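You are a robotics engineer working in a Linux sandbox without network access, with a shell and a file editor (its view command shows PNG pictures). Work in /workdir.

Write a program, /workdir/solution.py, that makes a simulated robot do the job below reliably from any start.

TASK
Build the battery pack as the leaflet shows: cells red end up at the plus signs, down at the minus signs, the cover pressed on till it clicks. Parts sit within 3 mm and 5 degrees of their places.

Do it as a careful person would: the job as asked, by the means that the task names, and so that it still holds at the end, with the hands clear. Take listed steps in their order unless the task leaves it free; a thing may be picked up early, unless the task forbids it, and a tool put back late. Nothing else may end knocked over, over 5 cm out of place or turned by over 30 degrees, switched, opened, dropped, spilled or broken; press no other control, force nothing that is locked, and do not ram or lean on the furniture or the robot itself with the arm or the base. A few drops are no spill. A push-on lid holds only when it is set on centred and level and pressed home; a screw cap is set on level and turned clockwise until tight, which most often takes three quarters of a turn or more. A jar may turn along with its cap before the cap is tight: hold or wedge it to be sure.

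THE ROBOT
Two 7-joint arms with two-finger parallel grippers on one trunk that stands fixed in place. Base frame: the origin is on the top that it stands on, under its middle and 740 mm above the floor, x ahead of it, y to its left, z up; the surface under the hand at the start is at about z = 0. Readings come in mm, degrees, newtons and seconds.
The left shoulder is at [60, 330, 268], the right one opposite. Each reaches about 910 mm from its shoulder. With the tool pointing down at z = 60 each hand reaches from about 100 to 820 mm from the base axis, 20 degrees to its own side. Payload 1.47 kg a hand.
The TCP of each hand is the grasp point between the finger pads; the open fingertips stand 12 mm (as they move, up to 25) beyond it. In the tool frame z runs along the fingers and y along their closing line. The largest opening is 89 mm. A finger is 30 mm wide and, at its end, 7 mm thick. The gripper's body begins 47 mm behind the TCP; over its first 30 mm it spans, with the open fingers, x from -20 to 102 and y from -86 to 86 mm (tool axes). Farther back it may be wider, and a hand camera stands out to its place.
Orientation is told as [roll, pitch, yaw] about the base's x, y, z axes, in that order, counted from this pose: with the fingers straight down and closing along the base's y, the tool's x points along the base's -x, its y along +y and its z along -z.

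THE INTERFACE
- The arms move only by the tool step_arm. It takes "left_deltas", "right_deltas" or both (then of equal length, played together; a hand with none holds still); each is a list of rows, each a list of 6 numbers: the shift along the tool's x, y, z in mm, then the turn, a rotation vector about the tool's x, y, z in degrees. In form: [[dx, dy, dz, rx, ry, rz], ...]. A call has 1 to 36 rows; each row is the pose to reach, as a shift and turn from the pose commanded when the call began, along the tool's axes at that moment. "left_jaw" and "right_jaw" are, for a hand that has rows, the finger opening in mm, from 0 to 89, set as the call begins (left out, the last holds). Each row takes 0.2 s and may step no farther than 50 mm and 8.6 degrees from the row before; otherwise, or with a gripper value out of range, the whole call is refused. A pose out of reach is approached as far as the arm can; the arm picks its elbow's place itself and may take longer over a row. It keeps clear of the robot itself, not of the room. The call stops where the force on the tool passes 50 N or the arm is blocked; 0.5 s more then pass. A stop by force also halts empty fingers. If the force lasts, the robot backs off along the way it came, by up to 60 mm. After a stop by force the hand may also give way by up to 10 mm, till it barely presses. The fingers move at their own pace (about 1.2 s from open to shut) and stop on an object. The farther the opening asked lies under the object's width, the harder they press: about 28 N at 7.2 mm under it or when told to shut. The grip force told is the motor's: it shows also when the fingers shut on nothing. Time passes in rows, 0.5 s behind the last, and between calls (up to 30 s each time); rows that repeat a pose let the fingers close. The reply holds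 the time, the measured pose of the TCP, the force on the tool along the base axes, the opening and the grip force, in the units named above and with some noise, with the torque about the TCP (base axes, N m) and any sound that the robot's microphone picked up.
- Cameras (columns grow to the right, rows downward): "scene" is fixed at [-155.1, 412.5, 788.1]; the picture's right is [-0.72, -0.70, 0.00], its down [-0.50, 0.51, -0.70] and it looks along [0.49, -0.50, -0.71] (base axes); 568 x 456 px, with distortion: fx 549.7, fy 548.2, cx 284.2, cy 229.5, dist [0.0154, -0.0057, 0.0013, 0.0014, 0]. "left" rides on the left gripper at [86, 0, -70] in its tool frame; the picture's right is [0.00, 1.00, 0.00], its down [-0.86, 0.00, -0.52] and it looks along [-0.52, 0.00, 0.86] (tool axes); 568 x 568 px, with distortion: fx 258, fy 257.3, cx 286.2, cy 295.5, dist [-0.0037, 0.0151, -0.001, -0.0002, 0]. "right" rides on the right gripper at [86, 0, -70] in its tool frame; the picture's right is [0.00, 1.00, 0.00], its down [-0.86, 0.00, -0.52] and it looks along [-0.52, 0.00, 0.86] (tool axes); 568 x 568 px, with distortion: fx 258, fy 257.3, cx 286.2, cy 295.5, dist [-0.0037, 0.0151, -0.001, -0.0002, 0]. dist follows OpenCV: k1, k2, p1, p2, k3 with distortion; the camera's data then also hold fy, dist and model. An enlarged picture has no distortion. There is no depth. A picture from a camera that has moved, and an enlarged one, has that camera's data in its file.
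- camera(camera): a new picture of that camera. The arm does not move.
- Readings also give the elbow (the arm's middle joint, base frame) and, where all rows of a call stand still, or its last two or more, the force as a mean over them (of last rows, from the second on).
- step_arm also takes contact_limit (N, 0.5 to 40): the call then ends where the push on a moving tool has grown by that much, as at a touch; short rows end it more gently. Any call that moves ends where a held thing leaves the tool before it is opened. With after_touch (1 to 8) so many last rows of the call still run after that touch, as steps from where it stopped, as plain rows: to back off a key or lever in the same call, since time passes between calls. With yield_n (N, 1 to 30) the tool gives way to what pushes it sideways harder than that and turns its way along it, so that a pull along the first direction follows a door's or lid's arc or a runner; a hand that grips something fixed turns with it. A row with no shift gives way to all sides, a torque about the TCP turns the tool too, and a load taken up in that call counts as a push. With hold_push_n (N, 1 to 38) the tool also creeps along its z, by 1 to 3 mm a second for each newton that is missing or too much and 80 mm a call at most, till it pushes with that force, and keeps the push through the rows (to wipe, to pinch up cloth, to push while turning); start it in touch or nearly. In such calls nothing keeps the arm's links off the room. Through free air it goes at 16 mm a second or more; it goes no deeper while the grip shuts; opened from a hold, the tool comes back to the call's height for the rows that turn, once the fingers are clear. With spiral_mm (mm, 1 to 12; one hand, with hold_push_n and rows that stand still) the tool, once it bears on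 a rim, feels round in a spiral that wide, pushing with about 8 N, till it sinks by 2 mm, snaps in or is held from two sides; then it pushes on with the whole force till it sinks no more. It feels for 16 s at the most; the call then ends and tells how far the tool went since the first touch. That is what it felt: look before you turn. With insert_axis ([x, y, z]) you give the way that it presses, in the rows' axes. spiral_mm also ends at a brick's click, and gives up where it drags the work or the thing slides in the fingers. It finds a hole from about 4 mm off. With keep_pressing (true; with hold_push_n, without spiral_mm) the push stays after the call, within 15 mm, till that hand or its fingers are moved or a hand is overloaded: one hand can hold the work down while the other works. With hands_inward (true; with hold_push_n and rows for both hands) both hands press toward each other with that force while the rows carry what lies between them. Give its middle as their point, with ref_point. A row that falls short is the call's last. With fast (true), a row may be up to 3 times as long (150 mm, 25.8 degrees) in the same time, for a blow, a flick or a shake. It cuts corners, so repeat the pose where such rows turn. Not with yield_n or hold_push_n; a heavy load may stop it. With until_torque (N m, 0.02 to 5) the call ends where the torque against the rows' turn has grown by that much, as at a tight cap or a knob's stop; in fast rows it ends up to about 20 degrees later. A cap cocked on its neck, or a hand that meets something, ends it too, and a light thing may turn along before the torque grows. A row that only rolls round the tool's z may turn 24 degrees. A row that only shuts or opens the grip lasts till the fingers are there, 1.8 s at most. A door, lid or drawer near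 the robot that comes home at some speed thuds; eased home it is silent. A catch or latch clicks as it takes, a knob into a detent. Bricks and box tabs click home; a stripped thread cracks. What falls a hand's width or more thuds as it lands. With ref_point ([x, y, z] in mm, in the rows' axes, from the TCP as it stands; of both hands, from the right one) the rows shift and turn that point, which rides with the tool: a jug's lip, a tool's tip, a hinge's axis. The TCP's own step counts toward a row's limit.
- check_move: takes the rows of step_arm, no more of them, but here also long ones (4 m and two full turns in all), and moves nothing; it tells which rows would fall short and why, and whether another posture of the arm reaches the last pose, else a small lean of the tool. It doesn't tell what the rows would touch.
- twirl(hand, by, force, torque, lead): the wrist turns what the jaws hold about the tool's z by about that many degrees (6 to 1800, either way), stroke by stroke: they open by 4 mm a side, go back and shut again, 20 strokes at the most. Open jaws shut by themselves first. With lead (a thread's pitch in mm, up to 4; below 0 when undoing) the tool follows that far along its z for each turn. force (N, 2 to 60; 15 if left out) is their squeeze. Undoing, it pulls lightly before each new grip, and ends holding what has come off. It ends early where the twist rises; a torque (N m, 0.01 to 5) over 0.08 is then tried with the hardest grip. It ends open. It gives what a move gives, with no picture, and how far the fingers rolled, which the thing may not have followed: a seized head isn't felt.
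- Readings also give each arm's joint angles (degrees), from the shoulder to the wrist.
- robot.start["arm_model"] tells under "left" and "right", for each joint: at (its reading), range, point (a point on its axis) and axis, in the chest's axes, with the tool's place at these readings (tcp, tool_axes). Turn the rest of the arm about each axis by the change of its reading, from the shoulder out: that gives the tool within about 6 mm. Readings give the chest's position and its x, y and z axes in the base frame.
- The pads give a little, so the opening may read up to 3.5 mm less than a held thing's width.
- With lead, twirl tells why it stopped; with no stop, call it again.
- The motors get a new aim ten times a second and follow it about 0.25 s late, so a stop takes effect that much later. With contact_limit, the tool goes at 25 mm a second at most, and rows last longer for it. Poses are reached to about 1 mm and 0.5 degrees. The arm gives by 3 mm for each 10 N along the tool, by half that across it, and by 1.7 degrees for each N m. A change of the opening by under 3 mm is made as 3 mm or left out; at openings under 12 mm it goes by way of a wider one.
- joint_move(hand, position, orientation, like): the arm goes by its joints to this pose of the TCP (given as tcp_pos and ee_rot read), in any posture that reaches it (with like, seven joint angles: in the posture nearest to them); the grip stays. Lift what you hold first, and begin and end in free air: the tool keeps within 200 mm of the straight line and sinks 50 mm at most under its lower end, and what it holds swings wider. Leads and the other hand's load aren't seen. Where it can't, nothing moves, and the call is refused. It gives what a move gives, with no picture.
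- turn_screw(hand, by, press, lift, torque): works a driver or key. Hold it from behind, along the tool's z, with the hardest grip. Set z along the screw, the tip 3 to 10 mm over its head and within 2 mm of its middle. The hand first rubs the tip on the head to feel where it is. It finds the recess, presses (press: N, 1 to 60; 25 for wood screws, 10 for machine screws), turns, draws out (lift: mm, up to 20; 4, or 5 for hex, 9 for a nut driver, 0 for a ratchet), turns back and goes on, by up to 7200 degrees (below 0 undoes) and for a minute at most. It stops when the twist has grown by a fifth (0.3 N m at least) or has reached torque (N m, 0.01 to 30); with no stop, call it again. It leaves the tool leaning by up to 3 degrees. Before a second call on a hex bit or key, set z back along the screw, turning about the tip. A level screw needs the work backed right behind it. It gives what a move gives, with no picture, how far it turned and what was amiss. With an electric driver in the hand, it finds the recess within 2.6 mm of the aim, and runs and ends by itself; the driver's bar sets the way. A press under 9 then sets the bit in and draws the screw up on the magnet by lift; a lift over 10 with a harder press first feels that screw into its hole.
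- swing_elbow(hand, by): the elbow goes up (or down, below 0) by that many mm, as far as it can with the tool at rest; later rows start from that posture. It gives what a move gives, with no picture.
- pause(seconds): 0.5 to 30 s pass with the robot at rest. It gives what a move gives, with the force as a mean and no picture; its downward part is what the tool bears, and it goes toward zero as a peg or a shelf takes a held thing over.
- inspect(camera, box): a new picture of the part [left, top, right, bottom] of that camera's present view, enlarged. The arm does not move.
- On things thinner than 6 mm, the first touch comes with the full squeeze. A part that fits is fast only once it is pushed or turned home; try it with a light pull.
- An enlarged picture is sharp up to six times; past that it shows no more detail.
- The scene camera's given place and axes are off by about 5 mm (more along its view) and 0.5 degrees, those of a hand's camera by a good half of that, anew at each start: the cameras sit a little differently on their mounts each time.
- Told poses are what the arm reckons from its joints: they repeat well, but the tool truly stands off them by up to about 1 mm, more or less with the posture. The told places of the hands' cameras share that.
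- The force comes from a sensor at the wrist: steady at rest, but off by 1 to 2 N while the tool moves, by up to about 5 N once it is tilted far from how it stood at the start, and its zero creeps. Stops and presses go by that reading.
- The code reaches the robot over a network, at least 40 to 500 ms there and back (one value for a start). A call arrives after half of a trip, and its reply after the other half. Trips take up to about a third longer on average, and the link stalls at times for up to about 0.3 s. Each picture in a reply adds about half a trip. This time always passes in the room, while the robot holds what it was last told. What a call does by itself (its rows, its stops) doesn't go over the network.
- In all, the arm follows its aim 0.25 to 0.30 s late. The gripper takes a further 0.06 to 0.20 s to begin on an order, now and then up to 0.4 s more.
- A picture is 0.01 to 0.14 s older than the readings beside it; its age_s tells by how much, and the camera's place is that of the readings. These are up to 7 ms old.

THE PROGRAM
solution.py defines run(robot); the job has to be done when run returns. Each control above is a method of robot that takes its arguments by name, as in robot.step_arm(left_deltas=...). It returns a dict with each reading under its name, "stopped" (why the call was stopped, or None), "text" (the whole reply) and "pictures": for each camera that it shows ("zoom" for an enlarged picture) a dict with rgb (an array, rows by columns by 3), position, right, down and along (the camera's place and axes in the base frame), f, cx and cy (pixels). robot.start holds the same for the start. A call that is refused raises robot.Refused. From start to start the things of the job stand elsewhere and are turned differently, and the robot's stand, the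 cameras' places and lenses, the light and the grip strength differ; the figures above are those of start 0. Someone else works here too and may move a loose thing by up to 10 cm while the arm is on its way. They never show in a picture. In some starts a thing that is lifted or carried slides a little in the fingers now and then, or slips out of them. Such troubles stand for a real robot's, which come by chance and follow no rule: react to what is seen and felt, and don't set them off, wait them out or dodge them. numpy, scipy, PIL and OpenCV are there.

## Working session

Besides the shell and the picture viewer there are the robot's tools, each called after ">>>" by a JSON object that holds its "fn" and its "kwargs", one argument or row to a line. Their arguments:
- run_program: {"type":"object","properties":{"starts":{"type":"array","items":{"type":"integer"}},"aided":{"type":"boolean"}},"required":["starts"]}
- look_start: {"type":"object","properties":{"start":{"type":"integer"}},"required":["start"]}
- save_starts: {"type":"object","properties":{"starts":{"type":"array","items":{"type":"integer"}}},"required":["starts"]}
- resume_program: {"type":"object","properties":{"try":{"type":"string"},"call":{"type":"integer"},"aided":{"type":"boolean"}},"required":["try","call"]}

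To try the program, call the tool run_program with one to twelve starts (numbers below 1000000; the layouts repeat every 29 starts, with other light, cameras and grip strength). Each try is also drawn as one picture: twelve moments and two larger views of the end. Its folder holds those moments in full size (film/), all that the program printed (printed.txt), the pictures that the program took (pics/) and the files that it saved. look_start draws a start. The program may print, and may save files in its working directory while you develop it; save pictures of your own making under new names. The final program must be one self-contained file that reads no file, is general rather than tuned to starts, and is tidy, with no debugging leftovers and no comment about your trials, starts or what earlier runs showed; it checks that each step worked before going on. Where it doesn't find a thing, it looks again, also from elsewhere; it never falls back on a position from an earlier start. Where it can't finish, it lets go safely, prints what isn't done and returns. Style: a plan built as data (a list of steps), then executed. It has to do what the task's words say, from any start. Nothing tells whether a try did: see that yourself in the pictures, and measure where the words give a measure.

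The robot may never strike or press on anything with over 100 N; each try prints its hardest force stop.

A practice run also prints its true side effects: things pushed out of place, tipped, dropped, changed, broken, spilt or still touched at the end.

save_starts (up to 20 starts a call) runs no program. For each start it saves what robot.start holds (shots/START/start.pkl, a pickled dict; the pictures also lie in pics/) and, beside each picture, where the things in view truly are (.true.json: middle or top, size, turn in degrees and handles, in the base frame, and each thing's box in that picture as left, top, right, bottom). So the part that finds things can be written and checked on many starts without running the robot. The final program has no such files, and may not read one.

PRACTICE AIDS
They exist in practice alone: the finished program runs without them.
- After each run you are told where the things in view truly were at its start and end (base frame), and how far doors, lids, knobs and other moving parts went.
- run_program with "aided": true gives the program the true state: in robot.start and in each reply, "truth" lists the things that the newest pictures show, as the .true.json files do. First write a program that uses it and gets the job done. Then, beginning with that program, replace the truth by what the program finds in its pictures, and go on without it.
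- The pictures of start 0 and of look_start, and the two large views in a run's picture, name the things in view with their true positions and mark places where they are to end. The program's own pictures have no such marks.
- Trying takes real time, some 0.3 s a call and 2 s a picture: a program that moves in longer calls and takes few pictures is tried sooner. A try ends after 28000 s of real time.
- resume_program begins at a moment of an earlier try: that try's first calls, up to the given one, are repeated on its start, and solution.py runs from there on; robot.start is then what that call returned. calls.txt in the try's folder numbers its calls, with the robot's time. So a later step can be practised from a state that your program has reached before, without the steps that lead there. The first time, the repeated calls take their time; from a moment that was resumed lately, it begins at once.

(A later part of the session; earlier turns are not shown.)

```bash
cd /workdir && ls -la . src dev runs && cat src/a_core.py src/b_view.py
```

```text
.:
total 60
drwxr-xr-x  9 agent agent  4096 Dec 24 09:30 .
drwxr-xr-x 22 root  root   4096 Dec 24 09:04 ..
drwxr-xr-x  2 agent agent  4096 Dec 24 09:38 dev
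drwxr-xr-x  2 agent agent  4096 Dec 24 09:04 pics
drwxr-xr-x 13 agent agent  4096 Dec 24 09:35 runs
drwxr-xr-x 42 agent agent  4096 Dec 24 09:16 shots
-rw-r--r--  1 agent agent 23999 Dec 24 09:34 solution.py
drwxr-xr-x  2 agent agent  4096 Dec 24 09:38 src
drwxr-xr-x  3 agent agent  4096 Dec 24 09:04 start0
drwxr-xr-x  2 agent agent  4096 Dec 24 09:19 view

dev:
total 88
drwxr-xr-x 2 agent agent 4096 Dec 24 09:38 .
drwxr-xr-x 9 agent agent 4096 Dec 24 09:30 ..
-rw-r--r-- 1 agent agent  963 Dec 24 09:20 basic.py
-rwxr-xr-x 1 agent agent  182 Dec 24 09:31 build.sh
-rw-r--r-- 1 agent agent 4139 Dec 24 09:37 cal007.pkl
-rw-r--r-- 1 agent agent 1458 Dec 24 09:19 cam.py
-rw-r--r-- 1 agent agent 1357 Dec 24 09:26 kin.py
-rw-r--r-- 1 agent agent 1007 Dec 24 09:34 lib.py
-rw-r--r-- 1 agent agent 1195 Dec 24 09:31 logtail.py
-rw-r--r-- 1 agent agent  397 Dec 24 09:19 m2.py
-rw-r--r-- 1 agent agent  646 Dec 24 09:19 m3.py
-rw-r--r-- 1 agent agent  770 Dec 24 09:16 mont.py
-rw-r--r-- 1 agent agent  782 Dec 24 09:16 t2.py
-rw-r--r-- 1 agent agent  392 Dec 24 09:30 t3.py
-rw-r--r-- 1 agent agent 1383 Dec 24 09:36 t4.py
-rw-r--r-- 1 agent agent 1064 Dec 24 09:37 t5.py
-rw-r--r-- 1 agent agent 2290 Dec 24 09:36 t6.py
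-rw-r--r-- 1 agent agent 1631 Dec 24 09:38 t7.py
-rw-r--r-- 1 agent agent  926 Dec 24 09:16 tr.py
-rw-r--r-- 1 agent agent 1047 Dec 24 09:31 x1.py
-rw-r--r-- 1 agent agent  219 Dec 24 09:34 x2.py

runs:
total 52
drwxr-xr-x 13 agent agent 4096 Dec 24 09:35 .
drwxr-xr-x  9 agent agent 4096 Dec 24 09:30 ..
drwxr-xr-x  4 agent agent 4096 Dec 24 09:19 003_start0
drwxr-xr-x  4 agent agent 4096 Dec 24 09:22 004_start0
drwxr-xr-x  4 agent agent 4096 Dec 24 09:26 005_start0
drwxr-xr-x  4 agent agent 4096 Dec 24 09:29 006_start0
drwxr-xr-x  4 agent agent 4096 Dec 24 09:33 007_start14
drwxr-xr-x  4 agent agent 4096 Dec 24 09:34 007_start16
drwxr-xr-x  4 agent agent 4096 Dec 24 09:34 007_start22
drwxr-xr-x  4 agent agent 4096 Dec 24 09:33 007_start25
drwxr-xr-x  4 agent agent 4096 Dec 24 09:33 007_start3
drwxr-xr-x  4 agent agent 4096 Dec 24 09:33 007_start7
drwxr-xr-x  4 agent agent 4096 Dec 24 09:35 008_start14

src:
total 48
drwxr-xr-x 2 agent agent  4096 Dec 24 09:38 .
drwxr-xr-x 9 agent agent  4096 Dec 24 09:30 ..
-rw-r--r-- 1 agent agent  2637 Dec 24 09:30 a_core.py
-rw-r--r-- 1 agent agent 11327 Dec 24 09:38 b_view.py
-rw-r--r-- 1 agent agent  2921 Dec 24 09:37 c_housing.py
-rw-r--r-- 1 agent agent 10016 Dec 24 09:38 d_parts.py
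-rw-r--r-- 1 agent agent  7254 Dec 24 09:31 g_arm.py
"""Builds the 18 V battery pack as its leaflet shows.

Lengths are in mm, angles in degrees, forces in newtons; a pose is a 4 x 4 matrix.
"""
import itertools
from collections import namedtuple

import cv2
import numpy as np
from scipy import ndimage
from scipy.optimize import least_squares
from scipy.spatial.transform import Rotation


class Trouble(Exception):
    """A step did not work out; it may be tried again."""


# ---------------------------------------------------------------- poses

EX, EY, EZ = np.eye(3)
POINT_DOWN = np.diag([-1.0, 1.0, -1.0])


def unit(v):
    v = np.asarray(v, float)
    return v / np.maximum(np.linalg.norm(v, axis=-1, keepdims=True), 1e-9)


def wrap(angle, period=360.0):
    return (angle + period / 2) % period - period / 2


def heading(v):
    return float(np.degrees(np.arctan2(v[1], v[0])))


def angle_between(a, b):
    return float(np.degrees(np.arccos(np.clip(unit(a) @ unit(b), -1, 1))))


def turn(rotvec):
    return cv2.Rodrigues(np.radians(np.asarray(rotvec, float)))[0]


def rotvec_of(matrix):
    return Rotation.from_matrix(matrix[:3, :3]).as_rotvec(degrees=True)


def pose(position=(0, 0, 0), rotation=np.eye(3)):
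    out = np.eye(4)
    out[:3, :3], out[:3, 3] = rotation, position
    return out


def inverse(p):
    return pose(-p[:3, :3].T @ p[:3, 3], p[:3, :3].T)


def carry(p, points):
    return np.asarray(points, float) @ p[:3, :3].T + p[:3, 3]


def from_row(row):
    return pose(row[:3], turn(row[3:]))


def to_row(p):
    return np.r_[p[:3, 3], rotvec_of(p)]


def shifted(p, by):
    return pose(p[:3, 3] + by, p[:3, :3])


def at_height(p, z):
    return shifted(p, (z - p[2, 3]) * EZ)


def frame(z, x_hint):
    """The rotation with this z axis whose x axis is nearest to the hint."""
    z = unit(z)
    x = unit(x_hint - (x_hint @ z) * z)
    return np.stack([x, np.cross(z, x), z], axis=1)


def tool_pose(position, yaw, lean=(0, 0, 0)):
    return pose(position, turn(yaw * EZ) @ turn(lean) @ POINT_DOWN)


def yaw_and_lean(p):
    rotation = p[:3, :3] @ POINT_DOWN
    quat = Rotation.from_matrix(rotation).as_quat()
    yaw = 2 * np.degrees(np.arctan2(quat[2], quat[3]))
    return yaw, rotvec_of(turn(-yaw * EZ) @ rotation)


def mean_pose(poses):
    rows = [to_row(inverse(poses[0]) @ p) for p in poses]
    return poses[0] @ from_row(np.mean(rows, axis=0))


def ring(count):
    angles = np.linspace(0, 2 * np.pi, count, endpoint=False)
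    return np.stack([np.cos(angles), np.sin(angles), np.zeros(count)], axis=1)


def lattice(xs, ys, zs):
    return np.stack(np.meshgrid(xs, ys, zs, indexing="ij"), axis=-1).reshape(-1, 3).astype(float)


# ---------------------------------------------------------------- pictures

# How strongly a pixel shows a tone; an outline is where its tone falls off.
TONES = {
    "light": lambda r, g, b: (r + g + b) / 3,
    "dark": lambda r, g, b: -(r + g + b) / 3,
    "green": lambda r, g, b: np.maximum(g - np.maximum(r, b), 0),
    "red": lambda r, g, b: np.maximum(r - 1.4 * g, 0),
    "blue": lambda r, g, b: np.maximum(b - r, 0),
    "yellow": lambda r, g, b: np.maximum(np.minimum(r, 1.5 * g) - 1.8 * b, 0),
    "white": lambda r, g, b: np.minimum(b, r),
}

# Whether a pixel has a colour.
COLOURS = {
    "green": lambda r, g, b: (g > 1.2 * r + 4) & (g > 1.15 * b + 2),
    "red": lambda r, g, b: (r > 1.9 * g + 8) & (b > 0.55 * g - 4),
    "blue": lambda r, g, b: (b > 1.35 * r + 8) & (b > 1.15 * g + 4),
    "crimson": lambda r, g, b: (r > 1.55 * g + 6) & (b > 0.8 * g),
}

# Points of an outline, the ways along and out of it, and the tone on its inner side.
Edge = namedtuple("Edge", "points along out tone")


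class View:
    """One picture, with the corrected pose of its camera."""

    def __init__(self, picture, correction=np.eye(4)):
        self.rgb = np.asarray(picture["rgb"], np.float32)
        self.focal = np.array([picture["f"], picture.get("fy", picture["f"])])
        self.centre = np.array([picture["cx"], picture["cy"]])
        self.dist = np.asarray(picture.get("dist", np.zeros(5)), float)
        axes = np.stack([picture["right"], picture["down"], picture["along"]], axis=1)
        self.told = pose(picture["position"], Rotation.from_matrix(axes).as_matrix())
        self.camera = self.told @ correction
        self._layers = {}

    @property
    def eye(self):
        return self.camera[:3, 3]

    def project(self, points, camera=None):
        local = carry(inverse(self.camera if camera is None else camera), points)
        depth = np.maximum(local[..., 2], 1.0)
        x, y = np.clip(local[..., 0] / depth, -3, 3), np.clip(local[..., 1] / depth, -3, 3)
        if self.dist.any():
            k1, k2, p1, p2, k3 = self.dist
            r = np.minimum(x * x + y * y, 3)
            gain = 1 + r * (k1 + r * (k2 + r * k3))
            x, y = (x * gain + 2 * p1 * x * y + p2 * (r + 2 * x * x),
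                    y * gain + 2 * p2 * x * y + p1 * (r + 2 * y * y))
        return np.stack([x, y], axis=-1) * self.focal + self.centre

    def on_level(self, pixels, z):
        """Where the rays through these pixels meet the height z."""
        matrix = np.array([[self.focal[0], 0, self.centre[0]], [0, self.focal[1], self.centre[1]], [0, 0, 1]])
        flat = cv2.undistortPoints(np.asarray(pixels, float).reshape(-1, 1, 2), matrix, self.dist)[:, 0]
        rays = np.c_[flat, np.ones(len(flat))] @ self.camera[:3, :3].T
        return self.eye + rays * ((z - self.eye[2]) / np.minimum(rays[:, 2:], -0.05))

    def shows(self, points):
        pixels = self.project(points)
        return ((pixels >= 1) & (pixels <= np.array(self.rgb.shape[1::-1]) - 2)).all(axis=-1)

    def tone(self, name):
        if ("tone", name) not in self._layers:
            self._layers["tone", name] = TONES[name](*cv2.split(self.rgb))
        return self._layers["tone", name]

    def mask(self, name):
        if ("mask", name) not in self._layers:
            smooth = cv2.GaussianBlur(self.rgb, (0, 0), 0.7)
            self._layers["mask", name] = COLOURS[name](*cv2.split(smooth)).astype(np.float32)
        return self._layers["mask", name]

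    def read(self, layer, points, outside=0.0):
        """The layer's values where these points appear."""
        return sample(layer, self.project(points), outside)

    def from_above(self, layer, z, low, high, step):
        """The layer redrawn on the level z; rows run along x and columns along y."""
        xs, ys = np.arange(low[0], high[0], step), np.arange(low[1], high[1], step)
        points = lattice(xs, ys, [z]).reshape(len(xs), len(ys), 3)
        blur = 0.4 * step * self.focal[0] / max(self.eye[2] - z, 50)
        return self.read(cv2.GaussianBlur(layer, (0, 0), blur), points)


def sample(layer, pixels, outside=0.0):
    return ndimage.map_coordinates(layer, [pixels[..., 1], pixels[..., 0]], order=1, cval=outside)


def line_edge(start, end, out, tone, spacing=2.0):
    start, end = np.asarray(start, float), np.asarray(end, float)
    count = max(int(np.linalg.norm(end - start) / spacing), 3)
    points = start + np.outer((np.arange(count) + 1) / (count + 1), end - start)
    return Edge(points, np.tile(unit(end - start), (count, 1)), np.tile(unit(out), (count, 1)), tone)


def circle_edge(centre, radius, tone, count=28):
    out = ring(count)
    return Edge(np.asarray(centre) + radius * out, np.cross(EZ, out), out, tone)


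def rectangle_edges(centre, length, width, tone, spacing=2.0):
    centre, x, y = np.asarray(centre, float), length / 2 * EX, width / 2 * EY
    return [line_edge(centre + out - side, centre + out + side, out, tone, spacing)
            for out, side in ((x, y), (-x, y), (y, x), (-y, x))]


def some_of(edge, keep):
    return Edge(edge.points[keep], edge.along[keep], edge.out[keep], edge.tone)


def inside_out(edge):
    return edge._replace(out=-edge.out)


# Outline points of a model, the pixels where they were found, the normals there and mm per pixel.
Matches = namedtuple("Matches", "points pixels normals scale tried")


def match_edges(view, edges, where, reach):
    """Seeks each outline point across the outline, up to `reach` mm either way."""
    parts, tried = [], 0
    for tone in sorted({edge.tone for edge in edges}):
        points, along, out = (np.concatenate([edge[k] for edge in edges if edge.tone == tone]) for k in range(3))
        seen = view.shows(carry(where, points))
        if not seen.any():
            continue
        points, along, out = points[seen], along[seen], out[seen]
        tried += len(points)
        pixels = view.project(carry(where, points))
        tangents = unit(view.project(carry(where, points + 0.1 * along)) - pixels)
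        normals = tangents[:, ::-1] * [1, -1]
        outward = view.project(carry(where, points + 0.1 * out)) - pixels
        normals *= np.where((normals * outward).sum(axis=1) < 0, -1, 1)[:, None]
        scale = carry(inverse(view.camera) @ where, points)[:, 2] / view.focal[0]
        span = int(np.clip(reach / np.median(scale), 2, 90))
        steps = np.arange(-span - 3, span + 4)
        grid = (pixels[:, None, None] + steps[None, :, None, None] * normals[:, None, None]
                + np.array([-1.5, 0, 1.5])[None, None, :, None] * tangents[:, None, None])
        profile = sample(view.tone(tone), grid, np.nan).mean(axis=2)
        fall = np.nan_to_num(-ndimage.gaussian_filter1d(profile, 1.0, axis=1, order=1, mode="nearest"))
        before, here, after = fall[:, 2:-4], fall[:, 3:-3], fall[:, 4:-2]
        merit = np.where((here >= before) & (here > after) & (here > 1.0), np.sqrt(np.abs(here)), 0)
        best = np.argmax(merit * np.exp(-0.7 * (steps[3:-3] / span) ** 2), axis=1)
        pick = np.arange(len(points)), best
        bend = np.minimum(before[pick] - 2 * here[pick] + after[pick], -1e-6)
        offset = best - span + (before[pick] - after[pick]) / (2 * bend)
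        found = merit[pick] > 0
        parts.append([a[found] for a in (points, pixels + offset[:, None] * normals, normals, scale)])
    if not parts:
        return Matches(np.zeros((0, 3)), np.zeros((0, 2)), np.zeros((0, 2)), np.zeros(0), 0)
    return Matches(*(np.concatenate(column) for column in zip(*parts)), tried)


def misses(view, matches, where, camera=None):
    """By how many mm the model's outline points miss the pixels found for them."""
    pixels = view.project(carry(where, matches.points), camera)
    return ((pixels - matches.pixels) * matches.normals).sum(axis=1) * matches.scale


def fit(views, outline, guess, doubt, reaches=(5, 2.5, 1.2, 0.8)):
    """Fits a model to the views; gives its pose and the share of its outline that was found.

    `outline` maps an eye, in the model's frame, to the edges seen from there;
    `doubt` is how far off the guess may be along and about the model's axes.
    """
    doubt = np.asarray(doubt, float)
    row, share = np.zeros(6), 0.0
    for reach in reaches:
        where = guess @ from_row(row)
        matched = [match_edges(v, outline(carry(inverse(where), v.eye)), where, reach) for v in views]
        scale = np.concatenate([m.scale for m in matched])
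        if len(scale) < 8:
            return guess, 0.0

        def errors(r):
            return np.concatenate([misses(v, m, guess @ from_row(r)) for v, m in zip(views, matched)])

        for spread in (reach / 2, reach / 4, reach / 6, reach / 6):
            spread = np.maximum(spread, 0.5 * scale)
            error = errors(row)
            slope = np.stack([(errors(row + 0.01 * step) - error) / 0.01 for step in np.eye(6)], axis=1)
            weight = 1 / (1 + (error / spread) ** 2) ** 2 / (2 * spread) ** 2
            row = row - np.linalg.solve(slope.T @ (slope * weight[:, None]) + np.diag(doubt ** -2.0),
                                        slope.T @ (weight * error) + row / doubt ** 2)
        share = (np.abs(errors(row)) < np.maximum(0.4, scale)).sum() / sum(m.tried for m in matched)
    return guess @ from_row(row), float(share)


def match_pattern(view, layer, pattern, z, low, high, yaws, step):
    """The pose on the level z where a flat pattern looks most like the layer, and the likeness.

    `pattern` is a picture of one pixel a mm whose rows run along the thing's x.
    """
    top = view.from_above(layer, z, low, high, step).astype(np.float32)
    small = cv2.resize(pattern, None, fx=1 / step, fy=1 / step, interpolation=cv2.INTER_AREA)
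    size = int(np.hypot(*top.shape))
    middle = (np.array(top.shape) - 1) / 2
    best = -1.0, np.eye(4)
    for yaw in yaws:
        rotation = turn(yaw * EZ)[:2, :2]
        origin = middle - rotation @ np.full(2, size / 2)
        warp = np.c_[rotation[::-1, ::-1], origin[::-1]]
        turned = cv2.warpAffine(top, warp, (size, size), flags=cv2.INTER_LINEAR | cv2.WARP_INVERSE_MAP)
        product = cv2.matchTemplate(turned, small - small.mean(), cv2.TM_CCORR) / (small.size * small.std())
        means = [cv2.boxFilter(a, -1, small.shape[::-1], anchor=(0, 0))[:product.shape[0], :product.shape[1]]
                 for a in (turned, turned * turned)]
        likeness = product / np.sqrt(np.abs(means[1] - means[0] ** 2) + (0.02 * np.ptp(layer)) ** 2 + 1e-6)
        peak = np.unravel_index(np.argmax(likeness), likeness.shape)
        if likeness[peak] > best[0]:
            place = low[:2] + step * (origin + rotation @ (peak + (np.array(small.shape) - 1) / 2))
            best = float(likeness[peak]), pose([*place, z], turn(yaw * EZ))
    return best[1], best[0]


def paint(length, width, ground, patches):
    """A pattern of patches (x, y, length, width, value); a patch without a width is a disc."""
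    x, y = np.meshgrid(np.arange(length) - (length - 1) / 2, np.arange(width) - (width - 1) / 2, indexing="ij")
    pattern = np.full((length, width), ground, np.float32)
    for px, py, a, b, value in patches:
        inside = np.hypot(x - px, y - py) < a / 2 if b is None else (abs(x - px) < a / 2) & (abs(y - py) < b / 2)
        pattern[inside] = value
    return pattern
```

```bash
cd /workdir && cat src/c_housing.py src/d_parts.py
```

```text
# ---------------------------------------------------------------- the housing

# The housing's frame: the middle of its top face, x along it away from the red mark, y toward the slot.
DECK_HEIGHT = 63.0
DECK = 134.0, 58.0
GRID_Y = -4.0
COLUMNS = (-42.0, -21.0, 0.0, 21.0, 42.0)
BORES = [(x, GRID_Y + y) for x in COLUMNS for y in (10.5, -10.5)]
BORE_RADIUS = 9.7
SLOT = 0.0, 21.0, 81.3, 5.2
RED_MARK = -59.5, -18.0, 8.0, 14.0
BENCH = np.array([100.0, -700.0]), np.array([620.0, 700.0])


def housing_outline(eye):
    edges = [circle_edge([x, y, 0], BORE_RADIUS, "dark") for x, y in BORES]
    edges += rectangle_edges([*SLOT[:2], 0], *SLOT[2:], "dark")
    edges += rectangle_edges([*RED_MARK[:2], 0], *RED_MARK[2:], "red")
    return edges + [e for e in rectangle_edges([0, 0, 0], *DECK, "dark") if (eye - e.points[0]) @ e.out[0] < 0]


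def spot_housing(view, near=None):
    """The housing's rough pose in a view, sought everywhere or near a pose, and how sure that is."""
    pattern = paint(132, 57, 1, [(x, y, 2 * BORE_RADIUS, None, 0) for x, y in BORES] + [(*SLOT, 0), (*RED_MARK, 2)])
    layer = np.log(view.rgb[..., 0] + 15)
    if near is None:
        near, _ = match_pattern(view, layer, pattern, DECK_HEIGHT, *BENCH, range(0, 360, 6), 3)
    yaws = heading(near[:, 0]) + np.arange(-4, 5, 2)
    return match_pattern(view, layer, pattern, DECK_HEIGHT, near[:2, 3] - 100, near[:2, 3] + 100, yaws, 1.5)


def calibrate(views, guesses):
    """The camera's true pose on its mount and the housing's pose, from views round the housing."""
    poses = [fit([v], housing_outline, g, (5, 5, 5, 1, 1, 3), (3, 2, 1, 0.7))[0] for v, g in zip(views, guesses)]
    matched = [match_edges(v, housing_outline(carry(inverse(p), v.eye)), p, 0.7) for v, p in zip(views, poses)]
    start = mean_pose(guesses)

    def errors(x):
        where, correction = start @ from_row(x[:6]), from_row(x[6:12])
        parts = [misses(v, m, where, v.told @ correction @ from_row(play)) / 0.15
                 for v, m, play in zip(views, matched, x[12:].reshape(-1, 6))]
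        return np.concatenate([np.arctan(np.concatenate(parts)), x / doubt])

    doubt = np.r_[50, 50, 0.2, 0.1, 0.1, 10, 4, 4, 4, 0.6, 0.6, 0.6, np.tile([0.2, 0.2, 0.2, 0.03, 0.03, 0.03], len(views))]
    x = least_squares(errors, first_calibration(views, poses, start), x_scale=np.minimum(doubt, 1)).x
    DBG('calib', x[6:12], (start @ from_row(x[:6]))[:3, 3], rotvec_of(start @ from_row(x[:6])), 'play', x[12:].reshape(-1, 6).std(axis=0), 'med', np.median(np.abs(errors(x))).round(2) * 0.15)
    return from_row(x[6:12]), start @ from_row(x[:6]), float(np.mean(np.abs(errors(x)) < 1))


def first_calibration(views, poses, start):
    """Unknowns for `calibrate` that already explain each view by itself."""
    plays = [to_row(inverse(v.told) @ start @ inverse(p) @ v.camera) for v, p in zip(views, poses)]
    return np.concatenate([np.zeros(12), *plays])


# ---------------------------------------------------------------- the parts

# Each part's frame lies in its middle; once built in, its axes are the housing's.
# A cell's z points to its red end.
CELL_RADIUS, CELL_HALF, RED_BAND = 9.0, 32.5, 9.0


def cell_outline(eye):
    toward = unit(eye * [1, 1, 0])
    cosine = min(CELL_RADIUS / max(np.hypot(*eye[:2]), 1e-3), 1.0)
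    shoulder = CELL_HALF - 0.5
    band = CELL_HALF - RED_BAND
    edges = []
    for z, tone, disc in ((shoulder, "red", 5.0), (-CELL_HALF, "green", 7.3)):
        rim = circle_edge([0, 0, z], CELL_RADIUS, tone, 40)
        near = rim.out @ toward > cosine
        if eye[2] / z > 1:
            edges += [some_of(rim, ~near), inside_out(circle_edge([0, 0, z], disc, tone, 12))]
        else:
            edges.append(some_of(rim._replace(out=np.tile(np.sign(z) * EZ, (40, 1))), near))
    if cosine < 0.5:
        seam = circle_edge([0, 0, band], CELL_RADIUS, "red", 24)
        edges.append(some_of(seam._replace(out=np.tile(-EZ, (24, 1))), seam.out @ toward > cosine + 0.2))
        for side in (1, -1):
            out = cosine * toward + side * np.sqrt(1 - cosine ** 2) * np.cross(EZ, toward)
            edges += [line_edge(CELL_RADIUS * out + low * EZ, CELL_RADIUS * out + high * EZ, out, tone)
                      for low, high, tone in ((-CELL_HALF, band, "green"), (band, shoulder, "red"))]
    return edges


def box_outline(size, tone, eye):
    """The edges of a box that have one face in view and one hidden."""
    half, edges = np.array(size) / 2, []
    faces = [sign * axis for axis in np.eye(3) for sign in (1, -1)]
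    for seen, hidden in itertools.permutations(faces, 2):
        if seen @ hidden == 0 and (eye - half * seen) @ seen > 0 >= (eye - half * hidden) @ hidden:
            middle, along = half * (seen + hidden), half * np.cross(seen, hidden)
            edges.append(line_edge(middle - along, middle + along, seen + hidden, tone))
    return edges


def spacer_outline(eye):
    holes = [inside_out(circle_edge([x, y - GRID_Y, 4.5], 9.8, "white")) for x, y in BORES]
    return holes + rectangle_edges([0, 0, 4.5], *SPACER.size[:2], "white")


PLATE_PADS = (-10.5, 0, 39.8, 33.0), (31.5, 0, 39.8, 33.0)
PLATE_PLUS = -44.0, 0, 17.3, 33.0


def plate_outline(eye):
    edges = box_outline(PLATE.size, "yellow", eye)
    for (x, y, length, width), tone in zip((*PLATE_PADS, PLATE_PLUS), ("white", "white", "red")):
        edges += rectangle_edges([x, y, 2], length, width, tone)
    return edges


def cell_likeness(view, centres, axes, sunk):
    """How well the colours fit cells at these places, 0 to 1; `sunk` mm of the lower end may be hidden."""
    red, green = view.mask("red"), view.mask("green")
    plain = 1 - np.maximum(red, green)
    sight = view.eye - centres
    rise = (sight * axes).sum(axis=1, keepdims=True)
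    toward = unit(sight - rise * axes)
    basis = np.stack([toward, np.cross(axes, toward), axes], axis=1)

    def share(layer, points):
        return view.read(layer, centres[:, None] + np.asarray(points, float) @ basis).mean(axis=1)

    def flank(zs):
        return [[CELL_RADIUS * np.cos(a), CELL_RADIUS * np.sin(a), z] for a in (-0.8, 0, 0.8) for z in zs]

    if not sunk:
        ends = [[0, 0, 41], [0, 0, -41]] * 2
        shares = [share(green, flank(range(-27, 21, 8))), share(red, flank([27.5])),
                  share(plain, np.r_[lattice([0], [-12, 12], range(-27, 28, 18)), ends])]
    else:
        up = np.sign(axes[0, 2])
        halo = 12 * ring(12)[3:10] + up * CELL_HALF * EZ
        top = share(red, np.r_[7.3 * ring(10) + CELL_HALF * EZ, flank([28])]) if up > 0 else (
            share(green, np.r_[8.3 * ring(10) - CELL_HALF * EZ, flank([-29, -27, -25])]))
        shares = [share(green, flank(up * np.linspace(sunk - 29, 18, 4))), top,
                  share(plain, np.r_[lattice([0], [-12, 12], [0, 15 * up]), halo]),
                  share(plain, (1.0 if up > 0 else 4.0) * ring(6) + up * CELL_HALF * EZ) ** 0.5 * 0.8 + 0.2]
        if up > 0:
            shares[-1] = 0.75 + 0.25 * shares[-1]
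    return np.prod(shares, axis=0)


def spot_cells(view):
    """Rough poses of the cells in a view, standing or lying, the clearest first."""
    def seeds(mask, z):
        rows, columns = np.nonzero(mask[::2, ::2] if view.focal[0] > 600 else mask)
        if not len(rows):
            return np.zeros((0, 3))
        points = view.on_level(np.c_[columns, rows] * (2 if view.focal[0] > 600 else 1), z)
        points = np.unique(np.round(points / 1.5), axis=0) * 1.5
        return np.c_[points[:, :2], np.full(len(points), z)][on_bench(points)]

    per_mm = view.focal[0] / max(view.eye[2] - 40, 50)
    near_green = ndimage.distance_transform_edt(view.mask("green") == 0) < 14 * per_mm
    near_red = ndimage.distance_transform_edt(view.mask("red") == 0) < 7 * per_mm
    guesses = []
    for top in (65.0, 75.0):
        guesses.append((seeds(near_red & near_green, top) - CELL_HALF * EZ, EZ, 18))
        guesses.append((seeds(near_green & (view.mask("green") == 0), top) - CELL_HALF * EZ, -EZ, 18))
    for height, slope in ((9.0, 0.0), (18.0, 0.0), (38.0, 0.0), (23.0, 0.24), (10.0, -0.24)):
        bands = seeds(near_green & (view.mask("red") > 0), height)
        for way in ring(60):
            axis = unit(way + slope * EZ)
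            likely = view.read(view.mask("green"), bands - 28 * axis) * view.read(view.mask("green"), bands - 50 * axis)
            guesses.append((bands[likely > 0.5] - 28 * axis, axis, 0))
    found = []
    for centres, axis, sunk in guesses:
        if len(centres):
            likeness = cell_likeness(view, centres, np.tile(axis, (len(centres), 1)), sunk)
            found += [(likeness[k], centres[k], axis) for k in np.nonzero(likeness > 0.3)[0]]
    cells, claimed = [], np.zeros(view.rgb.shape[:2], np.float32)
    for _, centre, axis in sorted(found, key=lambda entry: -entry[0]):
        if view.read(claimed, centre + np.outer([-25, -10, 10, 25], axis)).mean() < 0.5:
            cells.append(pose(centre, frame(axis, np.array([0.6, 0.0, 0.8]))))
            corners = np.concatenate([CELL_RADIUS * ring(12) + z * EZ for z in (-CELL_HALF, CELL_HALF)])
            cv2.fillConvexPoly(claimed, cv2.convexHull(view.project(carry(cells[-1], corners)).astype(np.int32)), 1)
    return cells


def spot_boxes(view, size, colour, rests):
    """Rough poses of boxes of one colour, from the shapes of its blobs; `rests` are (rotation, height)."""
    ways = ring(24)[:, :2]
    corners = lattice(*[(-s / 2, s / 2) for s in size])
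    mask = cv2.morphologyEx(view.mask(colour).astype(np.uint8), cv2.MORPH_CLOSE, np.ones((7, 7), np.uint8))
    found = []
    for contour in cv2.findContours(mask, cv2.RETR_EXTERNAL, cv2.CHAIN_APPROX_SIMPLE)[0]:
        hull = cv2.convexHull(contour)[:, 0].astype(float)
        spread = view.on_level(hull, rests[0][1])
        if np.linalg.norm(np.ptp(spread, axis=0)) < 0.6 * size[0] or not on_bench(spread.mean(axis=0)):
            continue
        extent = (hull @ ways.T).max(axis=0) + 0.5
        middle = 2 * (extent @ ways) / len(ways)
        trials = []
        for rest, height in rests:
            rotations = np.array([turn(yaw * EZ) @ rest for yaw in range(-180, 0, 3)])
            pixels = np.tile(middle, (len(rotations), 1))
            for _ in range(3):
                centres = view.on_level(pixels, height)
                gaps = extent - (view.project(centres[:, None] + corners @ rotations.transpose(0, 2, 1)) @ ways.T).max(axis=1)
                pixels = pixels + 2 * (gaps @ ways) / len(ways)
            errors = np.abs(gaps).mean(axis=1) * carry(inverse(view.camera), centres)[:, 2] / view.focal[0]
            best = np.argmin(errors)
            trials.append((errors[best], pose(centres[best], rotations[best])))
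        found += sorted(trials, key=lambda entry: entry[0])[:2]
    return [where for error, where in sorted(found, key=lambda entry: entry[0]) if error < 6]


def spot_flat(view, pattern, thickness, yaws):
    """Rough poses of a flat part, from the pattern on its top."""
    found = []
    for foot in (17.0, 5.0):
        rough, _ = match_pattern(view, view.tone("white"), pattern, foot + thickness, *BENCH, yaws, 3)
        where, likeness = match_pattern(view, view.tone("white"), pattern, foot + thickness, rough[:2, 3] - 90,
                                        rough[:2, 3] + 90, heading(rough[:, 0]) + np.arange(-4, 5, 2), 1.5)
        if likeness > 0.45:
            found.append((likeness, shifted(where, -thickness / 2 * EZ)))
    return [where for _, where in sorted(found, key=lambda entry: -entry[0])]


def spot_board(view):
    flat = turn(90 * EX)
    return spot_boxes(view, BOARD.size, "blue", [(np.eye(3), 36.5), (np.eye(3), 27.5), (flat, 2), (flat, 13), (flat, 31)])


def spot_spacer(view):
    pattern = paint(118, 52, 0, [(0, 0, *SPACER.size[:2], 1)] + [(x, y - GRID_Y, 18.6, None, 0) for x, y in BORES])
    return spot_flat(view, pattern, SPACER.size[2], range(-180, 0, 6))


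def spot_plate(view):
    cross = [(PLATE_PLUS[0], 0, 9, 3, 1), (PLATE_PLUS[0], 0, 3, 9, 1)]
    pattern = paint(134, 42, 0.3, [(0, 0, *PLATE.size[:2], 0)] + [(*pad, 1) for pad in PLATE_PADS] + cross)
    return spot_flat(view, pattern, PLATE.size[2], range(0, 360, 6))


def spot_cover(view):
    return spot_boxes(view, COVER.size, "crimson", [(np.eye(3), 25.5), (np.eye(3), 16.5)])


def on_bench(points):
    return ((points[..., :2] > BENCH[0]) & (points[..., :2] < BENCH[1])).all(axis=-1)


Part = namedtuple("Part", "name size outline spot")
CELL = Part("cell", (2 * CELL_RADIUS, 2 * CELL_RADIUS, 2 * CELL_HALF), cell_outline, spot_cells)
BOARD = Part("circuit board", (80.0, 4.0, 55.0), lambda eye: box_outline(BOARD.size, "blue", eye), spot_board)
SPACER = Part("spacer", (110.0, 44.0, 9.0), spacer_outline, spot_spacer)
PLATE = Part("contact plate", (128.0, 36.0, 4.0), plate_outline, spot_plate)
COVER = Part("cover", (134.0, 58.0, 33.0), lambda eye: box_outline(COVER.size, "red", eye), spot_cover)
```

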